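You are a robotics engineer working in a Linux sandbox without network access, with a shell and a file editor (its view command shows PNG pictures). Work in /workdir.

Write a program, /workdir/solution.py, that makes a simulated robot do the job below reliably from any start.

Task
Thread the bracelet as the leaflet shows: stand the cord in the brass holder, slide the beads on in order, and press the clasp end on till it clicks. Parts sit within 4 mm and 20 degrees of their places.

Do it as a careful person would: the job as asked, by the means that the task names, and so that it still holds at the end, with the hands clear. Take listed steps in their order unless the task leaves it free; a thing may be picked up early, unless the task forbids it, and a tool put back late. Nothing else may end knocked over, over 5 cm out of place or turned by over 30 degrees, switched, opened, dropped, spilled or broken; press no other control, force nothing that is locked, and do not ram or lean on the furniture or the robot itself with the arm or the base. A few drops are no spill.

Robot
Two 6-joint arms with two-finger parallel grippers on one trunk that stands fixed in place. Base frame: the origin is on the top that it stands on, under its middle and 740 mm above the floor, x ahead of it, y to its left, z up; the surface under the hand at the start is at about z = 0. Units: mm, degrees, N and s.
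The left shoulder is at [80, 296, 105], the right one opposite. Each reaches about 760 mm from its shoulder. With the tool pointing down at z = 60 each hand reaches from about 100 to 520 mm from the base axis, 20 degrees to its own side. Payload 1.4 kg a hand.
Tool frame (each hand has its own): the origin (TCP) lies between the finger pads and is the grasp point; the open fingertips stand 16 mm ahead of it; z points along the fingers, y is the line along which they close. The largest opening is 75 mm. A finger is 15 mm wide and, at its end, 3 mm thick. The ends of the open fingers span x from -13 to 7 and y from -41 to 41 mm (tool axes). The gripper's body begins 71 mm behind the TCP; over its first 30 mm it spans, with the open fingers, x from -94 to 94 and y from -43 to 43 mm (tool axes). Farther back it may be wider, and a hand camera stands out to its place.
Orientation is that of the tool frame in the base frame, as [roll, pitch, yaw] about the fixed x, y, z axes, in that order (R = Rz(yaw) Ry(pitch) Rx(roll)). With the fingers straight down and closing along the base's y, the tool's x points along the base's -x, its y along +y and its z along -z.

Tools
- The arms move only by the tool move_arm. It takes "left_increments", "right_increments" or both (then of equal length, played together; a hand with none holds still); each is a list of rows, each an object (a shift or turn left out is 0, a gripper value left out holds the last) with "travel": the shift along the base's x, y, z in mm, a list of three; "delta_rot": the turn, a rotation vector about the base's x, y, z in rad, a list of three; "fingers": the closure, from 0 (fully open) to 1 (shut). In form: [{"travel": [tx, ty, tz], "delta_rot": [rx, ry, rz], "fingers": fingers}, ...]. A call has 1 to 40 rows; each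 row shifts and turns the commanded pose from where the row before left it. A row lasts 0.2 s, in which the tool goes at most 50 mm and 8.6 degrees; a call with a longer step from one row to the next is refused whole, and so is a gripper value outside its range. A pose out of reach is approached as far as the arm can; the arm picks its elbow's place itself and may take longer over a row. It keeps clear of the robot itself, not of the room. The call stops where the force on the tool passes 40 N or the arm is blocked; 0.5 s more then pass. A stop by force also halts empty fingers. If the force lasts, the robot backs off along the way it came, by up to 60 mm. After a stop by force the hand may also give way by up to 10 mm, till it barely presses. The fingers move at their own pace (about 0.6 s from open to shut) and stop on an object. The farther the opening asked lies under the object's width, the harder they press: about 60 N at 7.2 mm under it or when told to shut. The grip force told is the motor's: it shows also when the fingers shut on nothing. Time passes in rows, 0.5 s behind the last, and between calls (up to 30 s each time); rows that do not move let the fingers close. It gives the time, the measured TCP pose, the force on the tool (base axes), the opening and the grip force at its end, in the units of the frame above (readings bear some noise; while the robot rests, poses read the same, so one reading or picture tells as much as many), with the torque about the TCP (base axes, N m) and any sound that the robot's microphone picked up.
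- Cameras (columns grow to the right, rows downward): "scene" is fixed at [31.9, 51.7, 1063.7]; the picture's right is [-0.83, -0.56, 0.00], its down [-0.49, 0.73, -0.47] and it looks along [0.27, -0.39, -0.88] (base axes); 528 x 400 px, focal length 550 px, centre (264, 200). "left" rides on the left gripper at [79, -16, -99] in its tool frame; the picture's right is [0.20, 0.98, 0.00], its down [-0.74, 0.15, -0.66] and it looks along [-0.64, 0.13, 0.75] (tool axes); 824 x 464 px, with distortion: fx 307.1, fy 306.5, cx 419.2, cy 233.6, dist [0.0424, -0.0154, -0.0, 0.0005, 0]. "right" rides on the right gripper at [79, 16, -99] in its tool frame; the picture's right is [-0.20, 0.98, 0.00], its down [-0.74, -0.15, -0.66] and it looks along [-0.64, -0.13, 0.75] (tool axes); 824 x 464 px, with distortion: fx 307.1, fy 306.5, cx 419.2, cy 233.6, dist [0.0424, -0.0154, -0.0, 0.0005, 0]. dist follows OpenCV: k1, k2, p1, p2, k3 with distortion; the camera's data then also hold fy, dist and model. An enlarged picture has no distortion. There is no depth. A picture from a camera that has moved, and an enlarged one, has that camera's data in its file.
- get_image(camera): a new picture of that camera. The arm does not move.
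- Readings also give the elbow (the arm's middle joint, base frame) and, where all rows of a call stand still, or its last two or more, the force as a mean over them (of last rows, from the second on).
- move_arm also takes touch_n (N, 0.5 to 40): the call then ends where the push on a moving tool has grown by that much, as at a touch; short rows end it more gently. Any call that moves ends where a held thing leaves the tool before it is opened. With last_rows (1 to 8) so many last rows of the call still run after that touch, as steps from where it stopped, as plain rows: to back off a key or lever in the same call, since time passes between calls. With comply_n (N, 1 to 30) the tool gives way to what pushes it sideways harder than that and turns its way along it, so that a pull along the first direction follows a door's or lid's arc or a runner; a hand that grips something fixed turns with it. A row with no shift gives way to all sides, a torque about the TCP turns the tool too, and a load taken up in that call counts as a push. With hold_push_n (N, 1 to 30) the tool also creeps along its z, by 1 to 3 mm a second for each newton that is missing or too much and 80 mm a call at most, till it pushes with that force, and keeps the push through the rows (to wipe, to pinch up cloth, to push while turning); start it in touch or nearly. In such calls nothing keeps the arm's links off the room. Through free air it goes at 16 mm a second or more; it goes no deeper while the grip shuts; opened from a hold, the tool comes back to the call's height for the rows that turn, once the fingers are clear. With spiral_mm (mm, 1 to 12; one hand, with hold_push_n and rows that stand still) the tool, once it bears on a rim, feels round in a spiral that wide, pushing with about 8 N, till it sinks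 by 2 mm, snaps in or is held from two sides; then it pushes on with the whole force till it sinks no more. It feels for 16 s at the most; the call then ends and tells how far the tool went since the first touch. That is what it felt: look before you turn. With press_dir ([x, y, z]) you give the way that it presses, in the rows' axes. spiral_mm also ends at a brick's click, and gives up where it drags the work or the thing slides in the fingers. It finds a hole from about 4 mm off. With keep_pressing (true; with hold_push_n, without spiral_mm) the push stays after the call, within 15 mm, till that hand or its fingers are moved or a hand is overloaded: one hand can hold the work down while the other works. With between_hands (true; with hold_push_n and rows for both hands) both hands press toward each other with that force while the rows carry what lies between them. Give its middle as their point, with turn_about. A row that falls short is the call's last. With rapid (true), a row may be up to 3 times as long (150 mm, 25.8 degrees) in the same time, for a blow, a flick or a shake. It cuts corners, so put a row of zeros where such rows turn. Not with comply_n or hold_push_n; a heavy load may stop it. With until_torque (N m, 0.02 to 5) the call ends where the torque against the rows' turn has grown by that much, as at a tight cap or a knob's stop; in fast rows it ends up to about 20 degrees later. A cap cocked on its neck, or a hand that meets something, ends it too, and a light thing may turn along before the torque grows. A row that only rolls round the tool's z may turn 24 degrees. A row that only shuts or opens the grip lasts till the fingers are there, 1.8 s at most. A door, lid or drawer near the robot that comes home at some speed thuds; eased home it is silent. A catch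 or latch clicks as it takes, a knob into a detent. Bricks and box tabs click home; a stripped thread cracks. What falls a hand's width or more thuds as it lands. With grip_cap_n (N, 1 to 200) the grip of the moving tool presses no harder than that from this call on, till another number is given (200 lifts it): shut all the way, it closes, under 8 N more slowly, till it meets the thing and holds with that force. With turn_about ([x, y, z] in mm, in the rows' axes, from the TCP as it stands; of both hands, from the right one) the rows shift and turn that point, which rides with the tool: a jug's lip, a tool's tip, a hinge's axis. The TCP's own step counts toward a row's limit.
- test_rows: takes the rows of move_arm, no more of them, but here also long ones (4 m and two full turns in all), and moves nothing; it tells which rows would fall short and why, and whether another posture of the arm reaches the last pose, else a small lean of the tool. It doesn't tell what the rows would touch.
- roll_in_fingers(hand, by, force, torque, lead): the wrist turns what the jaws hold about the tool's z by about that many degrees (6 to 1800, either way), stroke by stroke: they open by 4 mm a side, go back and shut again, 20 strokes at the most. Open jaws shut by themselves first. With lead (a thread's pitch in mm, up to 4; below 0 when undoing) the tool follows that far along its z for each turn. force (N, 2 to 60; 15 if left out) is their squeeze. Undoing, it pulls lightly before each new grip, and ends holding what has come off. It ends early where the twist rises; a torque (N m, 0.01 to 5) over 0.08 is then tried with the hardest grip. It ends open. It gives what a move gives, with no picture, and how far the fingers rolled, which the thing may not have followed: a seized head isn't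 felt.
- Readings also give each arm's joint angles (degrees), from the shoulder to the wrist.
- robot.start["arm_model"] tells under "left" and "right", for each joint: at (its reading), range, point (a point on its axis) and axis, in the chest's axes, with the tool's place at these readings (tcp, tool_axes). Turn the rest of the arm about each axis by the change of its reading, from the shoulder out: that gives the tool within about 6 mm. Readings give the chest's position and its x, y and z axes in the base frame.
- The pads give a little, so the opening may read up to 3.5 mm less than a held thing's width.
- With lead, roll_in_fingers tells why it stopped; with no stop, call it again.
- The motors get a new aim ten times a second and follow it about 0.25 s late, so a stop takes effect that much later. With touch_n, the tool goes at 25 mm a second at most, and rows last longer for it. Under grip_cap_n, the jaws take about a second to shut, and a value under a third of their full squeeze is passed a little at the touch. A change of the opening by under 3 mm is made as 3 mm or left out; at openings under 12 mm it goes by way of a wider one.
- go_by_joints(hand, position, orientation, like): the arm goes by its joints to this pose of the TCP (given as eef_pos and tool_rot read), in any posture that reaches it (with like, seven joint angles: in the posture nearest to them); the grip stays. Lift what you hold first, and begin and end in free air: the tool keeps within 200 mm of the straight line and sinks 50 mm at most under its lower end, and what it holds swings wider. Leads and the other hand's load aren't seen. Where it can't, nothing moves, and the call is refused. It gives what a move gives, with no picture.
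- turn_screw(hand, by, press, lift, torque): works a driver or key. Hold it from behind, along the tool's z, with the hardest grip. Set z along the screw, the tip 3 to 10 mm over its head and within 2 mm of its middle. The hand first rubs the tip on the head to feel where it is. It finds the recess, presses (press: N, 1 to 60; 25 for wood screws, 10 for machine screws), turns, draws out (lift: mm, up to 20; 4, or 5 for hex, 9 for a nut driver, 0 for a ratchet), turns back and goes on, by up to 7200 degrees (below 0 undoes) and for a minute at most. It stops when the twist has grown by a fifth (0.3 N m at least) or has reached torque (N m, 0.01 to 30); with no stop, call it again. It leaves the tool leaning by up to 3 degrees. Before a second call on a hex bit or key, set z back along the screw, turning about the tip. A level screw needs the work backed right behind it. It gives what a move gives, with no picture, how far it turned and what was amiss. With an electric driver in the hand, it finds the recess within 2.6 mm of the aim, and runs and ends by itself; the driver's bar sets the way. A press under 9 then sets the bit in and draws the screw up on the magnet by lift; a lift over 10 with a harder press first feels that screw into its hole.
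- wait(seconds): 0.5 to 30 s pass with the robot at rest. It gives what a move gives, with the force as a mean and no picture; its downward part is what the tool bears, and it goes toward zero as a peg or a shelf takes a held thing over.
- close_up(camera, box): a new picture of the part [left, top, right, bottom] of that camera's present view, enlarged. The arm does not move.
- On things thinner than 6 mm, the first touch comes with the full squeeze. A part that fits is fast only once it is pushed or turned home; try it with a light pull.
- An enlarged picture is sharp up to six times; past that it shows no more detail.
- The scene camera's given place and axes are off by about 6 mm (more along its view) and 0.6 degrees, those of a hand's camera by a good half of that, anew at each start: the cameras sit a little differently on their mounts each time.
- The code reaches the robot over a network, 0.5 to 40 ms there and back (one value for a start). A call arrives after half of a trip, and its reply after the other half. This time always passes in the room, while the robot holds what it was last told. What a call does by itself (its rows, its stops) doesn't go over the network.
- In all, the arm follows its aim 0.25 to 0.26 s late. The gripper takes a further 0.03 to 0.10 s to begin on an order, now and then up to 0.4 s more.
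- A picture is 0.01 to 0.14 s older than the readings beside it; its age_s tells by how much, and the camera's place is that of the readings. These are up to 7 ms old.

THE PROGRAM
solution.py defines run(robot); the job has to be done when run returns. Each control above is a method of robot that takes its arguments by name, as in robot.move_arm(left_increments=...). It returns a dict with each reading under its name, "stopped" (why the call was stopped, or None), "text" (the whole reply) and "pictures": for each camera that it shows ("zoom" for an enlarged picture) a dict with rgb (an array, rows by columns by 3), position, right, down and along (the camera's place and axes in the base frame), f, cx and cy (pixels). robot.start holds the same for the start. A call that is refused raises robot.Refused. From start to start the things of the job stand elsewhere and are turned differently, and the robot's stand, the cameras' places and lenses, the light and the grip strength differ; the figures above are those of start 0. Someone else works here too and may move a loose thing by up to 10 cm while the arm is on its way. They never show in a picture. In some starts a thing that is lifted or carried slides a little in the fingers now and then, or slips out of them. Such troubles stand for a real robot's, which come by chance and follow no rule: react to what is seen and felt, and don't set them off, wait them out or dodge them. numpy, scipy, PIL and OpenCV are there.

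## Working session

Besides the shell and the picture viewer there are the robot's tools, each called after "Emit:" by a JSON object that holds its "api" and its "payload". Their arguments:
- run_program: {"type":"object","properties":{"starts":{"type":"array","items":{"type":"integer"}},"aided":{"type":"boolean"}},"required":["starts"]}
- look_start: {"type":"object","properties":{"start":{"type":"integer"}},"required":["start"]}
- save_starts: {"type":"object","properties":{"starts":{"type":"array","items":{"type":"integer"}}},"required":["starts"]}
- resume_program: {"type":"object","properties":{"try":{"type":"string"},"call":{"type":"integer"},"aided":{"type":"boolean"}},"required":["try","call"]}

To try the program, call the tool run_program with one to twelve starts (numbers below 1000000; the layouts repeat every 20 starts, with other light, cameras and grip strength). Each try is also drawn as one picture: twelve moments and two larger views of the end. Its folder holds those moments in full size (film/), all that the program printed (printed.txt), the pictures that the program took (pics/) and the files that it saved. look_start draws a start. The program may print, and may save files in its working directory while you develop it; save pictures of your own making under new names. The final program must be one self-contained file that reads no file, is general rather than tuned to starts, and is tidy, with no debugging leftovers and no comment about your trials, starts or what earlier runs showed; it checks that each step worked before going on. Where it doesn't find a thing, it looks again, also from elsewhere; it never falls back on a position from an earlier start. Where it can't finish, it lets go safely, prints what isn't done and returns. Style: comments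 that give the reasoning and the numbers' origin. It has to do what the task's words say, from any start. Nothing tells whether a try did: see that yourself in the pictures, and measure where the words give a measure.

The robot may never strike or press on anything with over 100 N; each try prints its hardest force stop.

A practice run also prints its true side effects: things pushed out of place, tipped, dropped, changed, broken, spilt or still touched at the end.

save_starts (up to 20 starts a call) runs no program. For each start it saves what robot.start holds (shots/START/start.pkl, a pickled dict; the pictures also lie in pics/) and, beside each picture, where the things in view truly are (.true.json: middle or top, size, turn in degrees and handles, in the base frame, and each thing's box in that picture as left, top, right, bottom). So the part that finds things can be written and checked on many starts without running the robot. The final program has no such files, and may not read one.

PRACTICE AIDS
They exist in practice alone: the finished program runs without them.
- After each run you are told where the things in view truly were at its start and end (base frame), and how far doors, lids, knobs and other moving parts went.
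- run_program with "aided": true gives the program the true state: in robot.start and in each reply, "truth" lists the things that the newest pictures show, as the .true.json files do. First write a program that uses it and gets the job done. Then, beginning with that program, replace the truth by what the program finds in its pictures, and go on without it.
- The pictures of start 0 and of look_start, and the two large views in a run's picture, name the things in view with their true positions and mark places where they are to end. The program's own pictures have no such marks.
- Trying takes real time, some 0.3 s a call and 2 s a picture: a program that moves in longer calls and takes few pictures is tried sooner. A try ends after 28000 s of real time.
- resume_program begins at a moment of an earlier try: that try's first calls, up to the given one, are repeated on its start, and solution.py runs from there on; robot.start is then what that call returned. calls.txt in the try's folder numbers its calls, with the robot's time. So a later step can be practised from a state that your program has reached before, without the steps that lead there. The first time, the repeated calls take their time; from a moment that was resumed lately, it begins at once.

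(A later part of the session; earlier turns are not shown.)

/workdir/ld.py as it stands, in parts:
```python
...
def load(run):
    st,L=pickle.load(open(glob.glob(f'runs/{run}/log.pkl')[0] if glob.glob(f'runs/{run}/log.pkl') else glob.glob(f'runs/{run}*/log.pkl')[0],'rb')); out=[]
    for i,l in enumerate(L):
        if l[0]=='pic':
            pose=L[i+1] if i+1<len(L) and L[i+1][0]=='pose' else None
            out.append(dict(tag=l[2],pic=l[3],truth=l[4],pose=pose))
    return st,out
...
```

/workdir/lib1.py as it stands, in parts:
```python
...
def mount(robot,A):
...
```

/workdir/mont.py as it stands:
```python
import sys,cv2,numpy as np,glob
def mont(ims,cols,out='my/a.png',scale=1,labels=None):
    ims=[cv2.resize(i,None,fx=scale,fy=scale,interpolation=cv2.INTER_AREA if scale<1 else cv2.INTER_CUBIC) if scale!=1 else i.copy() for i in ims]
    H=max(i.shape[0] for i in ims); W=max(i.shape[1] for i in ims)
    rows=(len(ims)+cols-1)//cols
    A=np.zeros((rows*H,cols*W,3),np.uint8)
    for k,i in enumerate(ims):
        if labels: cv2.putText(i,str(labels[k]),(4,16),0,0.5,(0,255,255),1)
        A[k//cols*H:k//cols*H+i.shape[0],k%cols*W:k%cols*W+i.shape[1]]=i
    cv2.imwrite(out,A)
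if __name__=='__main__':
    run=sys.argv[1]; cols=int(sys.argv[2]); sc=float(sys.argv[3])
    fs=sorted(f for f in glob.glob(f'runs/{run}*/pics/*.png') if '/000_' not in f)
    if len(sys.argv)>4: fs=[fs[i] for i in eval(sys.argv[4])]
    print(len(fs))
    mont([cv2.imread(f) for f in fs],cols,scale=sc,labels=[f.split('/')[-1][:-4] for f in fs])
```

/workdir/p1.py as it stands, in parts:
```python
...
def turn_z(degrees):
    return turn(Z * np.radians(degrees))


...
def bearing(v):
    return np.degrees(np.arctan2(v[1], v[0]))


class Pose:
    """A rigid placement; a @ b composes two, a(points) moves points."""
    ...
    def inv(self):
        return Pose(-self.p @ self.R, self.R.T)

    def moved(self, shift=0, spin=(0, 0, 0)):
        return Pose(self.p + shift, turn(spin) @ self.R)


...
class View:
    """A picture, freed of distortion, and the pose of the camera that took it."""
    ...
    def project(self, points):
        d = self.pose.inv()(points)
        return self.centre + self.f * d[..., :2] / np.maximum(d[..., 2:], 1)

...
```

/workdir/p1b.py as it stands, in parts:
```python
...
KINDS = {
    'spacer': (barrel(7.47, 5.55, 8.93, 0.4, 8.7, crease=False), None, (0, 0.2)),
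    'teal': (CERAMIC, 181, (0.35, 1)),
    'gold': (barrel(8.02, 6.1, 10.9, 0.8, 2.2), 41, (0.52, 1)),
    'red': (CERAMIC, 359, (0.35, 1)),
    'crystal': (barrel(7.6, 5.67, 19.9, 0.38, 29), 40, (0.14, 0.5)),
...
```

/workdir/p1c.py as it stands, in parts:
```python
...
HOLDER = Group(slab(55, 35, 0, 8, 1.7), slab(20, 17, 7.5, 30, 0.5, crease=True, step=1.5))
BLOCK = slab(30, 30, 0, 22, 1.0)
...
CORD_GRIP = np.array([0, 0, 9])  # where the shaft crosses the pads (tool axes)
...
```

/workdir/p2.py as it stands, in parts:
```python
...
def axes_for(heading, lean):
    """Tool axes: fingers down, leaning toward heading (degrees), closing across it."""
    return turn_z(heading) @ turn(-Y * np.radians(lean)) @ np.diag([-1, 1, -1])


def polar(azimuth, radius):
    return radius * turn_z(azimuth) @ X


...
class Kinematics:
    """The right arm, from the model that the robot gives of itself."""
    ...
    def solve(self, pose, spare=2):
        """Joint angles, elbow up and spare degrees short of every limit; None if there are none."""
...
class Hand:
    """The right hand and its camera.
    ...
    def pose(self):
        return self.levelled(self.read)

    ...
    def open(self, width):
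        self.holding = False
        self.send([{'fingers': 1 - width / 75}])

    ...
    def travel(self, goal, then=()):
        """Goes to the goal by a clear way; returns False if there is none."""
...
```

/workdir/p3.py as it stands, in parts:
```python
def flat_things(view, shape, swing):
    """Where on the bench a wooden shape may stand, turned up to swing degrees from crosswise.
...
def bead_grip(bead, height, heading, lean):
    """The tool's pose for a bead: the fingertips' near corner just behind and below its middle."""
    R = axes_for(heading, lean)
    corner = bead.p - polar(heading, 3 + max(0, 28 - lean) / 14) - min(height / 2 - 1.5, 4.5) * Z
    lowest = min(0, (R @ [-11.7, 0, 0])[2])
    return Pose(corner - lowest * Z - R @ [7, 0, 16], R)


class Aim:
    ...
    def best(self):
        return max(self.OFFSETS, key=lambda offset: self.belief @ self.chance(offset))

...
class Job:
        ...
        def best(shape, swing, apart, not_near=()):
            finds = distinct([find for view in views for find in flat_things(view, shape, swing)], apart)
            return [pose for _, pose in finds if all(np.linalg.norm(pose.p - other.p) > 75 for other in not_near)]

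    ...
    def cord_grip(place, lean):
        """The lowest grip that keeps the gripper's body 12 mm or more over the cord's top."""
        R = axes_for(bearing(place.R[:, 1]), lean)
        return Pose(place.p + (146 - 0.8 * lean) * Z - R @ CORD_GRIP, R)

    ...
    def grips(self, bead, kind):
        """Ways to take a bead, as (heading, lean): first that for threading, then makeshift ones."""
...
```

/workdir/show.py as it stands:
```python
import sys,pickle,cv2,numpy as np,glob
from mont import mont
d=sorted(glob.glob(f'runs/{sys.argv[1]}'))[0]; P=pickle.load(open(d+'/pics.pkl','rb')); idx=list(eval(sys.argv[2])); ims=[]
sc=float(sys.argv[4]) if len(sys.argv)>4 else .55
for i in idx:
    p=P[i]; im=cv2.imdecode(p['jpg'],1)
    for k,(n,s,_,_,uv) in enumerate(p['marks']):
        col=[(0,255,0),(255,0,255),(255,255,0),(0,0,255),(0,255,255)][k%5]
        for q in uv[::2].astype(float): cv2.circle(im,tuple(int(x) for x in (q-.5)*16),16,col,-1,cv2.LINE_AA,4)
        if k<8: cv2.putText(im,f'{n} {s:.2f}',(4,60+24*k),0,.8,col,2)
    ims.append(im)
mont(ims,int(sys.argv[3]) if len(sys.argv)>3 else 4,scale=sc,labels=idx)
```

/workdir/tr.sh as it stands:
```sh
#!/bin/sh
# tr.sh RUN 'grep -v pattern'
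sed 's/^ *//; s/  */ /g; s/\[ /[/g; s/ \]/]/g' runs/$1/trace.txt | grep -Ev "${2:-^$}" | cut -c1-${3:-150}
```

```bash
cd /workdir && ./tr.sh 016_start8 '^go|^~frame' 135 > my/t.txt; n=$(grep -n 'thread(teal)' my/t.txt | tail -1 | cut -d: -f1); sed -n "$n,\$p" my/t.txt | head -60; echo; ./tr.sh 016_start15 '^go|^~frame' 135 | tail -22
```

```text
thread(teal)
pick(teal)
find(teal)
scan([276. -356.7 0.])
.542 t546.5 n1 [0. 0. 0.] -> [299.0, -201.4, 212.6] F [-0.59, -0.17, -1.06] w 75.0 
.544 t549.7 n13 [-64.9 -144.3 -42.9] -> [235.6, -345.9, 171.8] F [0.0, 0.6, 1.3] w 75.0 
travel(<[233.9 -345.7 173.] y165 t8.1>) = True
level_on(v84,TRAY,<[276. -356.7 0.] y-112 t0.0>,35) = <[274.2 -356.2 0.] y-112 t0.0>
scan([294. -16.6 -0.])
.546 t553.9 n1 [0. 0. 0.] -> [235.5, -346.0, 171.8] F [0.46, 0.03, 0.7] w 75.0 
.548 t558.5 n20 [-9.7 246.1 -1.6] -> [224.5, -101.2, 168.1] F [-1.1, -1.9, -0.7] w 75.0 
travel(<[225.5 -99.5 170.8] y-129 t15.0>) = True
level_on(v85,TRAY,<[294. -16.6 -0.] y-92 t0.0>,35) = <[296.2 -16.9 0.] y-92 t0.0>
survey()
.550 t563.0 n1 [0. 0. 0.] -> [224.5, -101.1, 168.2] F [-0.03, -0.69, -0.8] w 75.0 
.552 t564.4 n4 [-49.3 -60.4 2.] -> [175.4, -158.4, 171.5] F [0.7, 1.3, 0.9] w 75.0 
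travel(<[174.8 -161.4 170.2] y-130 t5.4>) = True
.556 t568.2 n16 [64.6 -141.7 -1.5] -> [240.2, -301.1, 169.3] F [0.9, -0.6, 0.2] w 75.0 
travel(<[239.8 -299.9 170.2] y-180 t6.0>) = True
.560 t571.3 n12 [-32.6 104.5 0.9] -> [206.9, -197.9, 170.2] F [0.2, 0.7, -0.1] w 75.0 
travel(<[207.2 -196.7 170.2] y-145 t5.7>) = True
.564 t574.4 n12 [-85.4 67. -0.3] -> [122.2, -130.5, 170.6] F [0.6, 0.0, -0.9] w 75.0 
travel(<[121.4 -130.8 170.2] y-110 t5.1>) = True
fingertip_error((v87,v89,v91,v93),(<[176.9 -158.6 171.5] y-129 t6.0>,<[240.1 -301.3 169.2] y-180 t5.7>,<[207.8 -197.9 170.2] y-145 t5.7
scan([274.9 -358.2 0.])
.567 t579.4 n1 [0. 0. 0.] -> [122.2, -130.4, 170.7] F [0.2, -0.62, -0.54] w 75.0 
.569 t585.2 n26 [111.9 -216.5 -0.8] -> [233.0, -345.8, 170.8] F [-0.4, 0.5, 0.5] w 75.0 
travel(<[233.5 -347. 170.2] y165 t8.1>) = True
level_on(v94,TRAY,<[274.9 -358.2 0.] y-112 t0.0>,35) = <[274.4 -356.7 -0.] y-112 t0.0>
scan([296.3 -18.1 -0.])
.571 t589.3 n1 [0. 0. 0.] -> [233.0, -345.9, 170.9] F [-0.52, 0.04, -0.71] w 75.0 
.573 t593.9 n20 [-5.6 245.1 -1.] -> [226.7, -103.4, 168.8] F [-0.5, -0.9, -0.8] w 75.0 
travel(<[227. -100.8 170.7] y-130 t15.1>) = True
level_on(v95,TRAY,<[296.3 -18.1 -0.] y-92 t0.0>,35) = <[296.4 -16.9 0.] y-92 t0.0>
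scan([308.6 78.9 -0.])
.575 t598.2 n1 [0. 0. 0.] -> [226.7, -103.2, 168.8] F [-0.14, -0.27, -0.34] w 75.0 
.577 t599.6 n4 [-23.9 20.7 1.2] -> [202.5, -82.5, 170.3] F [0.5, -0.6, -0.9] w 75.0 
travel(<[202.5 -82.6 170.2] y-123 t15.2>) = True
level_on(v96,TRAY,<[296.4 -16.9 0.] y-92 t0.0>,35) = None
scan([308.5 -61.1 -0.])
.579 t604.2 n1 [0. 0. 0.] -> [202.5, -82.4, 170.3] F [0.43, -0.25, 0.04] w 75.0 
.581 t605.8 n5 [45.1 -37.9 -0.8] -> [248.3, -118.1, 169.2] F [-0.4, 0.4, -1.0] w 75.0 
travel(<[247.3 -119.8 170.2] y-136 t14.4>) = True
level_on(v97,TRAY,<[296.4 -16.9 0.] y-92 t0.0>,35) = <[297.9 -17.7 -0.] y-92 t0.0>
scan([308.4 -201.1 -0.])
.583 t610.3 n1 [0. 0. 0.] -> [248.3, -118.1, 169.2] F [-0.56, 0.13, -0.51] w 75.0 
.585 t612.5 n8 [16.1 -100.7 0.7] -> [265.8, -218.6, 170.8] F [3.6, 0.7, 2.4] w 75.0 
travel(<[264.2 -218.6 170.5] y-158 t8.7>) = True
scan([308.3 -341.1 -0.])
.587 t616.7 n1 [0. 0. 0.] -> [266.0, -219.1, 170.7] F [0.18, 0.16, 0.22] w 75.0 
.589 t619.3 n10 [11. -116.9 -0.7] -> [275.1, -336.0, 170.4] F [-0.6, 0.3, -1.3] w 75.0 
travel(<[276.8 -335.8 170.5] y171 t6.2>) = True
level_on(v99,TRAY,<[274.4 -356.7 -0.] y-112 t0.0>,35) = <[275.9 -357.8 0.] y-112 t0.0>
= <[363.5 -425. 4.1] y71 t0.9>
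.592 t625.5 n9 [84.2 -87.7 -103.6] -> [362.0, -422.8, 68.2] F [0.0, 0.2, 0.6] w 75.0 
travel(<[359.4 -423.5 67.] y161 t28.0>,(<[356.6 -422.4 14.] y161 t28.0>)) = True
.593 t629.0 n1 [0. 0. 0.] -> [361.6, -422.2, 66.3] F [0.28, -0.09, 0.12] w 29.9 
level_on(v100,TRAY,<[275.9 -357.8 0.] y-112 t0.0>,35) = None
.596 t630.7 n4 [-3.1 1.1 -34.] -> [357.8, -421.3, 34.3] F [-0.1, 0.8, 0.1] w 29.9 
creep [0.2 -0.2 -16.5] -> [0.3 -0.1 -0.3] in 7 

.488 t486.1 n3 [-24.3 -0.7 16.6] -> [298.3, -202.4, 212.7] F [-1.2, -0.6, -2.4] w 28.8 
# crystal barrel [376.0, -200.0, 89.0] -86.0 0
# red ceramic bead [377.0, -201.0, 72.0] -90.0 0
rests_on_stack(crystal) = True
thread(red)
pick(red)
find(red)
= <[446.8 -453.7 9.4] y129 t0.4>
travel(<[443.4 -456.4 72.3] y-141 t28.0>,(<[440.6 -455.3 19.3] y-141 t28.0>)) = False
travel(<[450.1 -451. 72.3] y39 t28.0>,(<[447.3 -449.9 19.3] y39 t28.0>)) = False
travel(<[445.7 -454.6 72.1] y-141 t15.0>,(<[443. -453.4 19.1] y-141 t15.0>)) = False
travel(<[447.8 -452.9 72.1] y39 t15.0>,(<[445. -451.8 19.1] y39 t15.0>)) = False
travel(<[447.8 -452.9 71.2] y-141 t3.0>,(<[445. -451.8 18.2] y-141 t3.0>)) = False
travel(<[445.7 -454.6 71.2] y39 t3.0>,(<[442.9 -453.5 18.2] y39 t3.0>)) = False
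travel(<[449.9 -451.3 71.4] y-141 t10.0>,(<[447.1 -450.2 18.4] y-141 t10.0>)) = False
travel(<[443.7 -456.2 71.4] y39 t10.0>,(<[440.9 -455.1 18.4] y39 t10.0>)) = False
travel(<[445.9 -452.7 72.1] y129 t15.0>,(<[443.2 -451.6 19.1] y129 t15.0>)) = False
travel(<[447.6 -454.8 72.1] y-51 t15.0>,(<[444.8 -453.6 19.1] y-51 t15.0>)) = False
travel(<[447.6 -454.8 71.2] y129 t3.0>,(<[444.8 -453.7 18.2] y129 t3.0>)) = False
travel(<[445.9 -452.7 71.2] y-51 t3.0>,(<[443.1 -451.6 18.2] y-51 t3.0>)) = False
travel(<[449.2 -456.8 71.4] y129 t10.0>,(<[446.5 -455.7 18.4] y129 t10.0>)) = False
travel(<[444.3 -450.7 71.4] y-51 t10.0>,(<[441.5 -449.6 18.4] y-51 t10.0>)) = False
```

```bash
cd /workdir && n=$(grep -n '^\.596' my/t.txt | cut -d: -f1); sed -n "$n,\$p" my/t.txt | grep -v '^\.\|^scan\|^level_on' | head -24; grep -n '# teal' my/t.txt; python - <<'E'
import pickle
L=pickle.load(open('my/L.pkl','rb'))
print(type(L), type(L[16]))
for i in (12,15,16):
    print(i,[ (k,v) for k,v in (L[i].items() if isinstance(L[i],dict) else enumerate(L[i])) if 'holder' in str(k)+str(v) or 'block' in str(k)+str(v)])
E
python show.py '016_start16' "[12,13,14,16]" 2 .75; cp my/a.png my/b.png; python show.py '016_start8' "list(range(99,107))" 4 .45
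```

```text
creep [0.2 -0.2 -16.5] -> [0.3 -0.1 -0.3] in 7 
find(teal,[361.4 -423. 4.7])
travel(<[300.5 -398.2 170.2] y158 t12.1>) = True
= <[365.2 -423.8 3.] y68 t1.8>
travel(<[361.2 -422.2 65.9] y158 t28.0>,(<[358.5 -421. 12.9] y158 t28.0>)) = True
creep [-0.6 0.9 -16.5] -> [0.9 -0.3 0.3] in 8 
find(teal,[361.9 -422.1 4.8])
travel(<[300.8 -397.4 170.2] y158 t12.1>) = True
= <[364.8 -424.4 3.1] y68 t1.8>
travel(<[360.8 -422.8 66.] y158 t28.0>,(<[358. -421.6 13.] y158 t28.0>)) = True
creep [-0.5 0.1 -17.] -> [0.4 0.3 -0.4] in 7 
find(teal,[361.5 -422.8 4.7])
travel(<[300.6 -398. 170.2] y158 t12.1>) = True
= <[364.9 -424.3 3.] y67 t1.9>
travel(<[360.9 -422.6 65.9] y157 t28.0>,(<[358.1 -421.5 12.9] y157 t28.0>)) = True
creep [-0.4 1.7 -16.6] -> [0.7 -0.4 0.6] in 8 
find(teal,[362.1 -422.1 4.7])
travel(<[300.8 -397.4 170.2] y158 t12.1>) = True
= <[364.9 -424.4 3.3] y67 t1.8>
travel(<[361. -422.7 66.2] y157 t28.0>,(<[358.2 -421.6 13.2] y157 t28.0>)) = True
creep [-0.6 1.3 -15.7] -> [0. -0.2 1.1] in 8 
find(teal,[361.9 -422. 4.6])
travel(<[300.8 -397.3 170.2] y158 t12.1>) = True
= <[365.3 -423.8 3.] y67 t1.9>
1:# teal ceramic bead [237.0, -391.0, 11.0] -123.0 0
7:# teal ceramic bead [297.0, -368.0, 11.0] -131.0 0
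208:# teal ceramic bead [358.0, -423.0, 58.0] -112.0 0
229:# teal ceramic bead [362.0, -424.0, 7.0] -111.0 0
252:# teal ceramic bead [380.0, -200.0, 230.0] -90.0 0
262:# teal ceramic bead [377.0, -201.0, 222.0] -90.0 0
291:# teal ceramic bead [377.0, -200.0, 49.0] -90.0 0
412:# teal ceramic bead [378.0, -200.0, 48.0] -90.0 0
472:# teal ceramic bead [378.0, -200.0, 48.0] -89.0 0
<class 'dict'> <class 'dict'>
12 []
15 []
16 []
```

View /workdir/my/b.png

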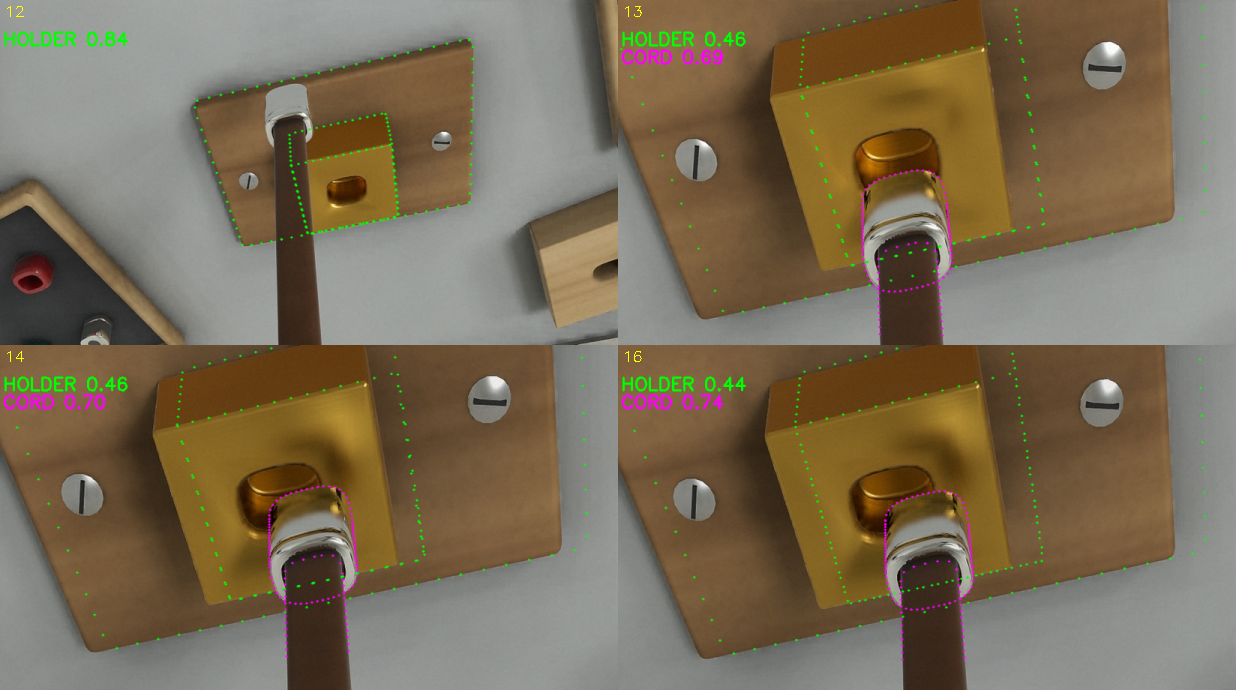

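View /workdir/my/a.png

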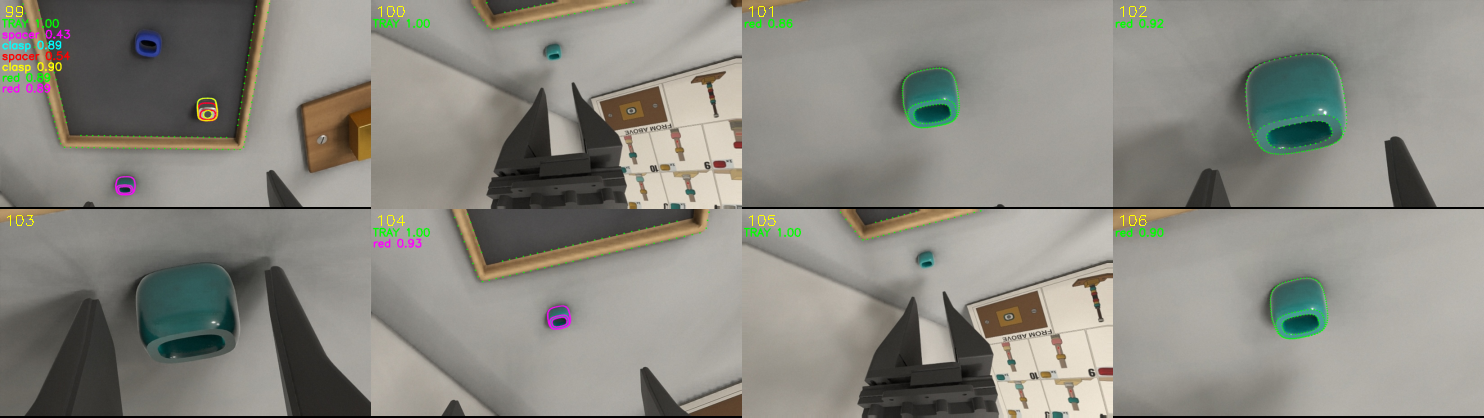

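```bash
cd /workdir && cat > off.py <<'E'
# offline helpers
import pickle,glob,numpy as np,cv2
exec(''.join(open(f'/workdir/{p}.py').read() for p in ('p1','p1b','p1c','p2','p3')))
np.set_printoptions(precision=1,suppress=True,linewidth=200)
def pics(run): return pickle.load(open(sorted(glob.glob(f'/workdir/runs/{run}'))[0]+'/pics.pkl','rb'))
def mkview(p):
    R=p['pose'][1]
    return View(dict(rgb=cv2.imdecode(p['jpg'],1)[:,:,::-1].copy(),f=p['f'],cx=p['centre'][0],cy=p['centre'][1],position=p['pose'][0],right=R[:,0],down=R[:,1],along=R[:,2]))
class Fake:
    def __init__(s,k): s.start=pickle.load(open(f'/workdir/shots/{k}/start.pkl','rb'))
    def test_rows(s,**k): return {'text':'every row is in reach'}
L=pickle.load(open('/workdir/my/L.pkl','rb'))
E
python - <<'E'
from off import *
print(L[12].keys()); print(L[12])
P=pics('016_start12')
for i in (0,2,4,6):
    v=mkview(P[i]); print(i,[(round(m,2),p.p,round(bearing(p.R[:,0]))) for m,p in flat_things(v,BLOCK,49)],'H',[(round(m,2),p.p) for m,p in flat_things(v,HOLDER,21)])
E
python show.py '016_start12' "[0,2,4,6]" 2 .75
```

```text
dict_keys(['H', 'T', 'B', 'cord'])
{'H': array([ 380.9, -114.2,   -5. ]), 'T': [{'name': 'silver ribbed spacer', 'centre': [229.0, 75.0, 9.0], 'size': [15.0, 11.0, 9.0], 'yaw': -50.0, 'tilt': 0, 'foot_top_z': [4.0, 13.0]}, {'name': 'teal ceramic bead', 'centre': [251.0, -250.0, 11.0], 'size': [18.0, 14.0, 13.0], 'yaw': -98.0, 'tilt': 0, 'foot_top_z': [4.0, 17.0]}, {'name': 'gold barrel bead', 'centre': [189.0, 51.0, 10.0], 'size': [16.0, 12.0, 11.0], 'yaw': -79.0, 'tilt': 0, 'foot_top_z': [4.0, 15.0]}, {'name': 'red ceramic bead', 'centre': [297.0, -248.0, 11.0], 'size': [18.0, 14.0, 13.0], 'yaw': -69.0, 'tilt': 0, 'foot_top_z': [4.0, 17.0]}, {'name': 'crystal barrel', 'centre': [235.0, -24.0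, 14.0], 'size': [15.0, 11.0, 20.0], 'yaw': -46.0, 'tilt': 0, 'foot_top_z': [4.0, 24.0]}, {'name': 'red ceramic bead', 'centre': [246.0, -163.0, 11.0], 'size': [18.0, 14.0, 13.0], 'yaw': -90.0, 'tilt': 0, 'foot_top_z': [4.0, 17.0]}, {'name': 'gold barrel bead', 'centre': [274.0, -1.0, 10.0], 'size': [16.0, 12.0, 11.0], 'yaw': -58.0, 'tilt': 0, 'foot_top_z': [4.0, 15.0]}, {'name': 'teal ceramic bead', 'centre': [294.0, -204.0, 11.0], 'size': [18.0, 14.0, 13.0], 'yaw': -106.0, 'tilt': 0, 'foot_top_z': [4.0, 17.0]}, {'name': 'silver ribbed spacer', 'centre': [212.0, 13.0, 9.0], 'size': [15.0, 11.0, 9.0], 'yaw': -42.0, 'tilt': 0, 'foot_top_z': [4.0, 13.0]}, {'name': 'brown bracelet cord', 'centre': [388.0, 75.0, 104.0], 'size': [15.0, 11.0, 195.0], 'yaw': -90.0, 'tilt': 0, 'foot_top_z': [6.0, 201.0], 'box': [-5, 27, 53, 60]}, {'name': 'silver clasp end', 'centre': [292.0, -160.0, 12.0], 'size': [15.0, 11.0, 16.0], 'yaw': -87.0, 'tilt': 0, 'foot_top_z': [4.0, 20.0]}, {'name': 'oak spacer tube', 'centre': [425.0, 275.0, 60.0], 'size': [18.0, 18.0, 80.0], 'yaw': -90.0, 'tilt': 0, 'foot_top_z': [20.0, 100.0], 'box': [355, 144, 397, 237]}, {'name': 'spring comb', 'centre': [367.0, 275.0, 60.0], 'size': [14.0, 14.0, 101.0], 'yaw': -90.0, 'tilt': 0, 'foot_top_z': [9.0, 110.0], 'box': [366, 55, 405, 135]}, {'name': 'warp roller', 'centre': [309.0, 275.0, 72.0], 'size': [24.0, 24.0, 125.0], 'yaw': -90.0, 'tilt': 0, 'foot_top_z': [9.0, 134.0]}, {'name': 'oak parts rack', 'centre': [367.0, 275.0, 18.0], 'size': [46.0, 170.0, 36.0], 'yaw': -90.0, 'tilt': 0, 'foot_top_z': [0.0, 36.0], 'box': [351, -3, 445, 190]}, {'name': 'red roller knob', 'centre': [367.0, 202.0, 10.0], 'size': [26.0, 26.0, 20.0], 'yaw': -90.0, 'tilt': 0, 'foot_top_z': [0.0, 20.0], 'box': [244, 9, 300, 66]}], 'B': [{'name':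 'silver ribbed spacer', 'centre': [229.0, 75.0, 9.0], 'size': [15.0, 11.0, 9.0], 'yaw': -50.0, 'tilt': 0, 'foot_top_z': [4.0, 13.0]}, {'name': 'teal ceramic bead', 'centre': [251.0, -250.0, 11.0], 'size': [18.0, 14.0, 13.0], 'yaw': -98.0, 'tilt': 0, 'foot_top_z': [4.0, 17.0]}, {'name': 'gold barrel bead', 'centre': [189.0, 51.0, 10.0], 'size': [16.0, 12.0, 11.0], 'yaw': -79.0, 'tilt': 0, 'foot_top_z': [4.0, 15.0]}, {'name': 'red ceramic bead', 'centre': [297.0, -248.0, 11.0], 'size': [18.0, 14.0, 13.0], 'yaw': -69.0, 'tilt': 0, 'foot_top_z': [4.0, 17.0]}, {'name': 'crystal barrel', 'centre': [235.0, -24.0, 14.0], 'size': [15.0, 11.0, 20.0], 'yaw': -46.0, 'tilt': 0, 'foot_top_z': [4.0, 24.0]}, {'name': 'red ceramic bead', 'centre': [246.0, -163.0, 11.0], 'size': [18.0, 14.0, 13.0], 'yaw': -90.0, 'tilt': 0, 'foot_top_z': [4.0, 17.0]}, {'name': 'gold barrel bead', 'centre': [274.0, -1.0, 10.0], 'size': [16.0, 12.0, 11.0], 'yaw': -58.0, 'tilt': 0, 'foot_top_z': [4.0, 15.0]}, {'name': 'teal ceramic bead', 'centre': [294.0, -204.0, 11.0], 'size': [18.0, 14.0, 13.0], 'yaw': -106.0, 'tilt': 0, 'foot_top_z': [4.0, 17.0]}, {'name': 'silver ribbed spacer', 'centre': [212.0, 13.0, 9.0], 'size': [15.0, 11.0, 9.0], 'yaw': -42.0, 'tilt': 0, 'foot_top_z': [4.0, 13.0]}, {'name': 'silver clasp end', 'centre': [292.0, -160.0, 12.0], 'size': [15.0, 11.0, 16.0], 'yaw': -87.0, 'tilt': 0, 'foot_top_z': [4.0, 20.0]}], 'cord': {'name': 'brown bracelet cord', 'centre': [388.0, 75.0, 104.0], 'size': [15.0, 11.0, 195.0], 'yaw': -90.0, 'tilt': 0, 'foot_top_z': [6.0, 201.0], 'box': [-5, 27, 53, 60]}}
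0 [(np.float32(1.5), array([370.2, -66.9,  -0. ]), -88)] H [(np.float32(1.68), array([372.7, -82.9,  -0. ]))]
2 [(np.float32(1.52), array([364.2, -70.8,  -0. ]), -87), (np.float32(1.15), array([ 259.5, -157. ,    0. ]), -85)] H [(np.float32(1.63), array([372.5, -82.8,  -0. ]))]
4 [(np.float32(1.33), array([357.4, -73.2,  -0. ]), -85)] H [(np.float32(1.47), array([370.2, -83.3,  -0. ]))]
6 [(np.float32(1.81), array([375.4,  86.7,   0. ]), -88), (np.float32(1.23), array([372.5, -72.7,  -0. ]), -89)] H [(np.float32(1.33), array([375.1, -87.9,  -0. ]))]
```

View /workdir/my/a.png

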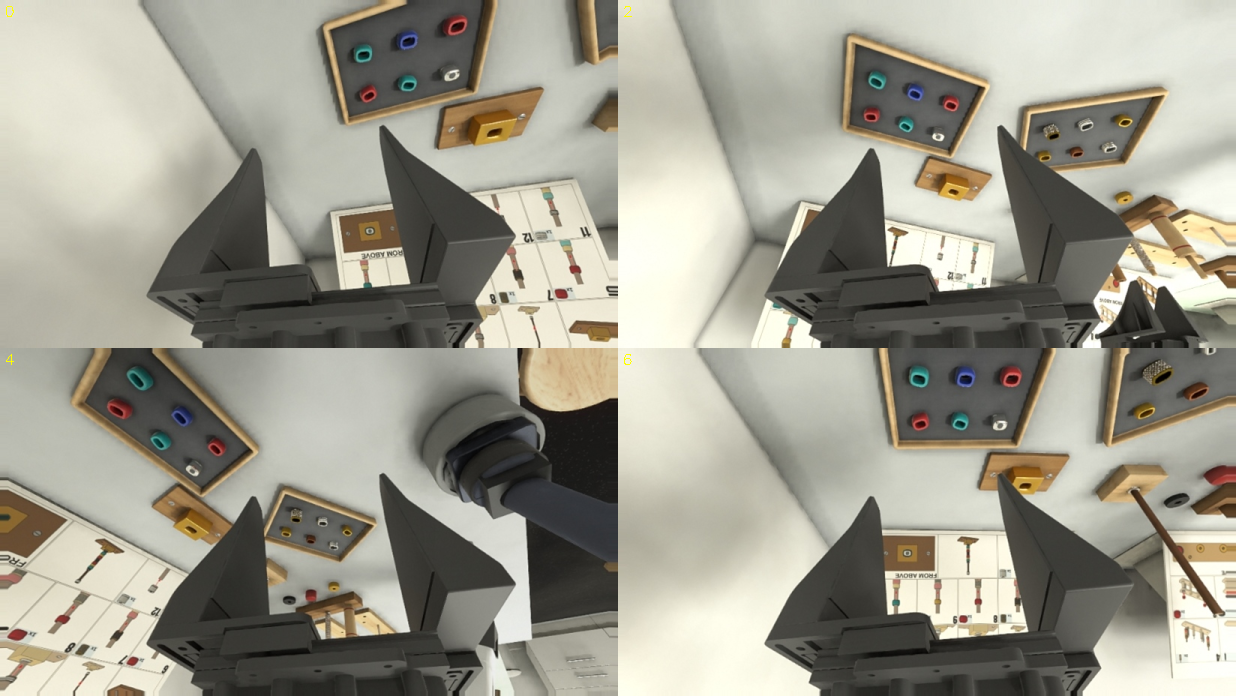

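```bash
cd /workdir && python - <<'E'
from off import *
for k in range(20):
    K=Kinematics(Fake(k).start); c=L[k]['cord']; B=Pose((*c['centre'][:2],0),turn_z(c['yaw'])); H=Pose((*L[k]['H'][:2],0),turn_z(-90))
    out=[]
    for lean in (15,20,25,30,35,40):
        r=[]
        for P,up in ((B,0),(B,24),(B,42),(H,42)):
            j=K.solve(Job.cord_grip(P,lean).moved(up*Z),-20)
            r.append('--' if j is None else f'{j[3]:.0f}')
        out.append('/'.join(r))
    d=B.p-K.base
    print(k,f'r{np.hypot(*d[:2]):.0f} az{bearing(d):.0f} h{c["yaw"]+90:.0f}',' '.join(out))
print(K.range.tolist())
E
```

```text
0 r383 az7 h-2 69/75/80/77 61/67/71/69 53/59/63/62 45/50/55/55 37/42/47/48 29/34/39/41
1 r480 az35 h-9 --/--/--/77 85/--/--/70 74/83/--/63 65/72/78/56 57/63/68/49 49/55/59/42
2 r469 az26 h-5 91/--/--/77 76/85/--/70 66/72/78/63 56/62/67/56 47/53/58/49 39/44/48/42
3 r390 az35 h5 72/78/83/76 65/70/75/69 57/63/67/62 50/56/60/55 43/48/52/47 36/41/45/40
4 r503 az37 h-10 --/--/--/81 --/--/--/74 87/--/--/67 72/82/--/60 63/70/76/53 55/61/66/46
5 r444 az22 h-17 82/91/--/77 73/80/86/70 65/71/76/63 57/63/68/56 50/55/59/49 42/47/52/42
6 r456 az58 h10 89/--/--/79 79/88/--/75 71/78/84/70 64/70/75/65 57/63/68/61 50/56/60/56
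7 r421 az35 h-1 77/84/90/76 69/75/80/69 61/67/72/62 54/59/64/55 47/52/56/49 39/44/49/42
8 r449 az23 h14 79/89/--/76 68/75/81/69 58/64/69/63 48/54/58/56 39/45/49/49 30/35/40/42
9 r359 az29 h24 67/73/77/79 59/65/69/74 52/57/62/70 44/50/54/65 37/42/46/60 29/34/38/56
10 r433 az26 h18 75/83/90/77 65/72/77/70 56/62/66/62 47/52/57/55 38/43/48/48 29/35/39/41
11 r408 az29 h-23 79/85/91/76 73/79/84/69 67/73/78/63 62/68/72/56 57/62/67/50 51/57/61/43
12 r498 az49 h0 --/--/--/81 --/--/--/73 85/--/--/66 73/82/--/59 64/71/77/52 56/62/67/45
13 r425 az29 h0 76/83/90/77 68/74/79/70 59/65/70/63 51/57/61/56 43/49/53/49 35/41/45/42
14 r437 az40 h-18 86/95/--/77 80/87/94/70 74/81/86/63 69/75/80/56 64/69/74/49 59/64/69/42
15 r424 az29 h10 75/82/88/88 66/72/77/78 57/63/67/69 48/54/58/61 40/45/50/53 32/37/41/45
16 r437 az47 h15 79/87/97/79 70/77/83/74 62/68/73/69 54/59/64/64 46/51/56/59 38/43/47/54
17 r448 az32 h27 79/88/--/77 67/74/80/70 57/63/68/63 48/54/58/56 39/44/48/50 29/35/39/43
18 r376 az36 h-1 72/78/82/77 65/71/75/69 59/64/69/62 52/58/62/55 46/51/55/48 39/45/49/41
19 r410 az45 h26 73/79/85/77 64/70/75/72 56/61/66/67 48/53/57/61 39/45/49/56 31/37/41/50
[[-148.0, 173.0], [-88.0, 118.0], [2.0, 175.0], [-88.0, 88.0], [2.0, 178.0], [-118.0, 118.0]]
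```

```bash
cd /workdir && python - <<'E'
from off import *
h=Hand(Fake(12)); w=h.robot.start['pictures']['right']
def px(p):
    d=h.mount.inv()(p); x=d[:2]/d[2]; r2=x@x; return (np.array([w['cx'],w['cy']])+w['f']*x*(1+.0424*r2-.0154*r2*r2)).round()
B=Pose((0,0,0),turn_z(-90))
for lean in (15,25,30,33,35,38,40,45):
    g=Job.cord_grip(B,lean); 
    top=g.inv()([0,0,201.]); 
    print(lean,'grip z',g(CORD_GRIP)[2],'top in tool',top,'foot near-bottom',px(g.inv()([-5.5,0,6.])),'foot top',px(g.inv()([-5.5,0,26.])),'| holder at gap7: near top edge',px(g.inv()([-17,0,-1.])),'socket',px(g.inv()([0,0,-1.])),'far edge',px(g.inv()([17,0,-1.])))
for k in (0,1,2,3,4,5): w=Fake(k).start['pictures']['right']; print(w['f'],w['cx'],w['cy'])
E
python show.py '016_start16' "[8,9,10,11]" 2 .6
```

```text
15 grip z 134.0 top in tool [-17.3   0.  -55.7] foot near-bottom [406.  51.] foot top [407.  68.] | holder at gap7: near top edge [401.  26.] socket [407.  54.] far edge [413.  79.]
25 grip z 126.00000000000001 top in tool [-31.7   0.  -59. ] foot near-bottom [398.  23.] foot top [400.  47.] | holder at gap7: near top edge [392.  -7.] socket [400.  25.] far edge [406.  51.]
30 grip z 122.0 top in tool [-39.5   0.  -59.4] foot near-bottom [394.  10.] foot top [397.  37.] | holder at gap7: near top edge [387. -23.] socket [395.  10.] far edge [402.  38.]
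33 grip z 119.6 top in tool [-44.3   0.  -59.3] foot near-bottom [391.   2.] foot top [395.  33.] | holder at gap7: near top edge [384. -33.] socket [393.   2.] far edge [400.  31.]
35 grip z 118.0 top in tool [-47.6   0.  -59. ] foot near-bottom [390.  -3.] foot top [394.  30.] | holder at gap7: near top edge [382. -39.] socket [391.  -3.] far edge [399.  26.]
38 grip z 115.6 top in tool [-52.6   0.  -58.3] foot near-bottom [387. -10.] foot top [392.  26.] | holder at gap7: near top edge [379. -48.] socket [389. -11.] far edge [396.  18.]
40 grip z 114.0 top in tool [-55.9   0.  -57.6] foot near-bottom [385. -14.] foot top [391.  24.] | holder at gap7: near top edge [377. -53.] socket [387. -16.] far edge [395.  13.]
45 grip z 110.0 top in tool [-64.3   0.  -55.3] foot near-bottom [381. -24.] foot top [388.  20.] | holder at gap7: near top edge [371. -66.] socket [382. -28.] far edge [391.   2.]
307.1 419.2 233.6
307.1 419.2 233.6
307.1 419.2 233.6
307.1 419.2 233.6
307.1 419.2 233.6
307.1 419.2 233.6
```

View /workdir/my/a.png

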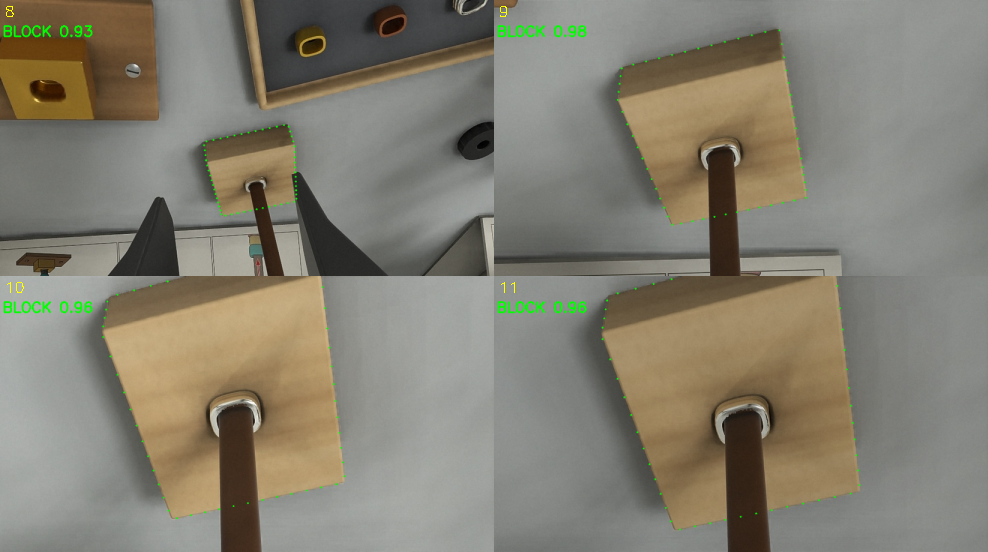

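```bash
cd /workdir && cat > t20.py <<'E'
from off import *
NAME={'silver ribbed spacer':'spacer','teal ceramic bead':'teal','gold barrel bead':'gold','red ceramic bead':'red','crystal barrel':'crystal','silver clasp end':'clasp'}
for k in range(20):
    J=Job(Fake(k)); h=J.hand; H=np.r_[L[k]['H'][:2],0]; h.bench=Pose(H,turn_z(-90)); h.cord=H
    out=[]
    for t in L[k]['B']:
        kind=NAME[t['name']]; b=Pose(t['centre'],turn_z(t['yaw'])); res=[]
        for heading,lean in J.grips(b,kind):
            g=bead_grip(b,2*KINDS[kind][0].half[2],heading,lean); js=[h.model.solve(p) for p in (g,g.moved(50*Z))]
            res.append((None if any(j is None for j in js) else min(map(h.clearance,js)),heading,lean))
        ok=[r for r in res if r[0] is not None]
        first=ok[0]; best=max(ok)
        if first[2]!=28 or first[0]<25: out.append(f'{kind}{t["centre"][:2]}: first({first[0]:.0f},h{first[1]:.0f},l{first[2]}) best({best[0]:.0f},h{best[1]:.0f},l{best[2]})')
    print(k,H[:2],*out,sep='\n   ') if out else None
E
python t20.py
```

```text
2
   [ 385.6 -189.6]
   teal[329.0, -470.0]: first(-9,h-4,l28) best(-9,h-4,l28)
   red[375.0, -465.0]: first(-36,h25,l28) best(-6,h25,l-10)
4
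   [ 374.3 -105.8]
   teal[196.0, -262.0]: first(20,h-42,l28) best(89,h-42,l3)
   gold[295.0, 111.0]: first(25,h152,l3) best(47,h62,l15)
8
   [ 375.9 -202.6]
   gold[273.0, 27.0]: first(14,h-22,l28) best(51,h158,l28)
10
   [ 389.3 -204.6]
   red[307.0, -449.0]: first(15,h10,l28) best(43,h10,l-10)
14
   [ 376.3 -197.7]
   teal[323.0, -455.0]: first(-24,h28,l28) best(9,h28,l-10)
   red[359.0, -426.0]: first(-39,h57,l28) best(54,h-123,l28)
15
   [424.2 -93. ]
   teal[403.0, -473.0]: first(-116,h10,l28) best(-100,h10,l3)
   red[446.0, -456.0]: first(-151,h39,l28) best(-100,h-51,l15)
   crystal[206.0, -150.0]: first(-1,h50,l28) best(86,h50,l-10)
   red[372.0, -391.0]: first(-43,h18,l28) best(-21,h18,l-10)
   teal[430.0, -415.0]: first(-45,h2,l28) best(-41,h2,l3)
   spacer[179.0, -115.0]: first(-9,h54,l28) best(133,h54,l-10)
   clasp[415.0, -374.0]: first(-33,h21,l28) best(-7,h21,l-10)
16
   [ 288.  -101.2]
   red[367.0, -333.0]: first(-7,h32,l28) best(15,h-58,l15)
17
   [ 370.1 -188. ]
   red[320.0, -429.0]: first(23,h9,l28) best(48,h9,l-10)
19
   [ 309.5 -139.1]
   teal[250.0, -408.0]: first(-27,h24,l28) best(1,h24,l-10)
   red[288.0, -382.0]: first(-50,h53,l28) best(25,h-37,l15)
```

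```bash
cd /workdir && python - <<'E'
import pickle,numpy as np,json,glob
L=pickle.load(open('my/L.pkl','rb'))
OFF={'oak parts rack':(10,-375),'spring comb':(10,-375),'oak spacer tube':(-48,-375),'warp roller':(68,-375),'red roller knob':(10,-302)}
for k in range(20):
    hs=[np.array(t['centre'][:2])+OFF[t['name']] for t in L[k]['T'] if t['name'] in OFF]
    if hs: L[k]['H']=np.r_[np.median(hs,0),0]
    print(k,L[k]['H'][:2],len(hs),end='; ')
pickle.dump(L,open('my/L.pkl','wb'))
E
python t20.py
```

```text
0 [377.  10.] 3; 1 [ 377. -200.] 7; 2 [ 377. -200.] 3; 3 [ 377. -200.] 4; 4 [ 377. -100.] 5; 5 [ 377. -200.] 3; 6 [ 277. -100.] 4; 7 [ 377. -200.] 4; 8 [ 377. -200.] 4; 9 [ 277. -100.] 4; 10 [ 377. -200.] 3; 11 [ 377. -200.] 3; 12 [ 377. -100.] 5; 13 [ 377. -200.] 5; 14 [ 377. -200.] 5; 15 [ 377. -200.] 3; 16 [ 277. -100.] 4; 17 [ 377. -200.] 5; 18 [ 377. -200.] 4; 19 [ 327. -150.] 4; 0
   [377.  10.]
   spacer[305.0, -212.0]: first(-43,h-5,l28) best(15,h85,l-10)
   teal[164.0, -486.0]: first(-213,h-43,l28) best(-213,h-43,l28)
   gold[260.0, -200.0]: first(-53,h-34,l28) best(14,h56,l-10)
   red[203.0, -510.0]: first(-253,h-14,l28) best(-253,h-14,l28)
   crystal[239.0, -285.0]: first(-37,h-1,l28) best(-19,h-1,l-10)
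   red[211.0, -411.0]: first(-137,h-35,l28) best(-137,h-35,l28)
   gold[283.0, -297.0]: first(-27,h-13,l28) best(-20,h-13,l15)
   teal[226.0, -473.0]: first(-200,h-51,l28) best(-200,h-51,l28)
   spacer[249.0, -243.0]: first(-65,h3,l28) best(-11,h3,l-10)
   clasp[250.0, -435.0]: first(-160,h-32,l28) best(-160,h-32,l28)
2
   [ 377. -200.]
   teal[329.0, -470.0]: first(2,h-4,l28) best(2,h-4,l28)
   red[375.0, -465.0]: first(-26,h25,l28) best(4,h25,l-10)
3
   [ 377. -200.]
   red[310.0, -450.0]: first(19,h-1,l28) best(22,h-1,l-10)
4
   [ 377. -100.]
   teal[196.0, -262.0]: first(15,h-42,l28) best(83,h-42,l3)
   gold[295.0, 111.0]: first(31,h152,l3) best(53,h62,l15)
6
   [ 277. -100.]
   red[269.0, -207.0]: first(24,h-9,l28) best(57,h-9,l3)
8
   [ 377. -200.]
   gold[273.0, 27.0]: first(16,h-22,l28) best(54,h158,l28)
10
   [ 377. -200.]
   red[307.0, -449.0]: first(11,h10,l28) best(39,h10,l-10)
13
   [ 377. -200.]
   gold[232.0, 19.0]: first(22,h-24,l28) best(62,h156,l28)
14
   [ 377. -200.]
   teal[323.0, -455.0]: first(-22,h28,l28) best(11,h28,l-10)
   red[359.0, -426.0]: first(-37,h57,l28) best(56,h-123,l28)
15
   [ 377. -200.]
   teal[403.0, -473.0]: first(-10,h10,l28) best(7,h10,l3)
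   red[446.0, -456.0]: first(-44,h39,l28) best(7,h-51,l15)
16
   [ 277. -100.]
   red[367.0, -333.0]: first(-8,h32,l28) best(4,h-58,l15)
19
   [ 327. -150.]
   teal[250.0, -408.0]: first(-17,h24,l28) best(12,h24,l-10)
   red[288.0, -382.0]: first(-39,h53,l28) best(36,h-37,l15)
```

```bash
cd /workdir && cat > exp.py <<'E'

def run(robot):
    import pickle
    h=Hand(robot); out=[]
    s=robot.start['pictures']['scene']; sv=View(s); print(s['position'])
    def snap():
        c=sv.project(h.pose([0,0,-100])); half=np.array([110,83]); c=np.clip(c,half,sv.size-half)
        p=robot.close_up(camera='scene',box=[int(x) for x in (*(c-half),*(c+half))])['pictures']['zoom']
        out.append((dict(p),h.pose.p,h.pose.R,h.joints))
    h.open(30)
    az=min(70,bearing(np.array(s['position'])-h.model.base))
    for a,r,hd,lean,z in ((60,230,60,0,150),(60,260,60,28,150),(60,260,150,0,150),(60,180,60,-25,150)):
        print(h.travel(Pose(h.model.base+polar(a,r)+z*Z,axes_for(hd,lean)))); snap()
    pickle.dump(out,open('geo.pkl','wb'))
E
cat p1.py p1b.py p1c.py p2.py exp.py > solution.py; python - <<'E'
from off import *
for k in range(20): print(k,np.array(Fake(k).start['pictures']['scene']['position']).round(),end='; ')
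E
```

```text
0 [  32.   52. 1064.]; 1 [-90.  -8. 624.]; 2 [ 107. -355. 1020.]; 3 [-11. 471. 806.]; 4 [-11.  63. 973.]; 5 [-242.  494.  686.]; 6 [-160.  -87.  983.]; 7 [ 85. 183. 965.]; 8 [-174.  508. 1162.]; 9 [-95.  61. 981.]; 10 [-174.  373.  805.]; 11 [-252.  470.  716.]; 12 [ 14. 498. 868.]; 13 [  58. -272. 1021.]; 14 [ 117. -230. 1054.]; 15 [ -16. -346. 1040.]; 16 [ -5. 506. 822.]; 17 [  74. -270. 1056.]; 18 [-361.  560.  488.]; 19 [-227.  372.  808.]; 
```

View /workdir/start0/pics/000_scene.png

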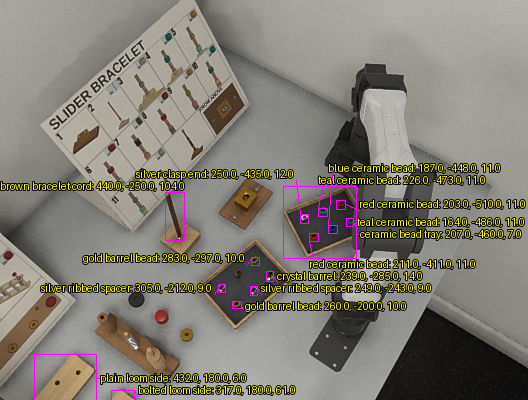

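```bash
cd /workdir && python - <<'E'
import pickle,numpy as np
L=pickle.load(open('my/L.pkl','rb')); L[0]['H']=np.array([377,-400,0.]); pickle.dump(L,open('my/L.pkl','wb'))
E
sed -i 's/((60,230,60,0,150),(60,260,60,28,150),(60,260,150,0,150),(60,180,60,-25,150))/((10,250,10,0,60),(10,290,10,28,50),(10,250,100,0,60),(10,250,-80,30,60),(10,250,100,60,110),(10,290,10,75,190))/' exp.py && cat p1.py p1b.py p1c.py p2.py exp.py > solution.py
```

```text
(no output)
```

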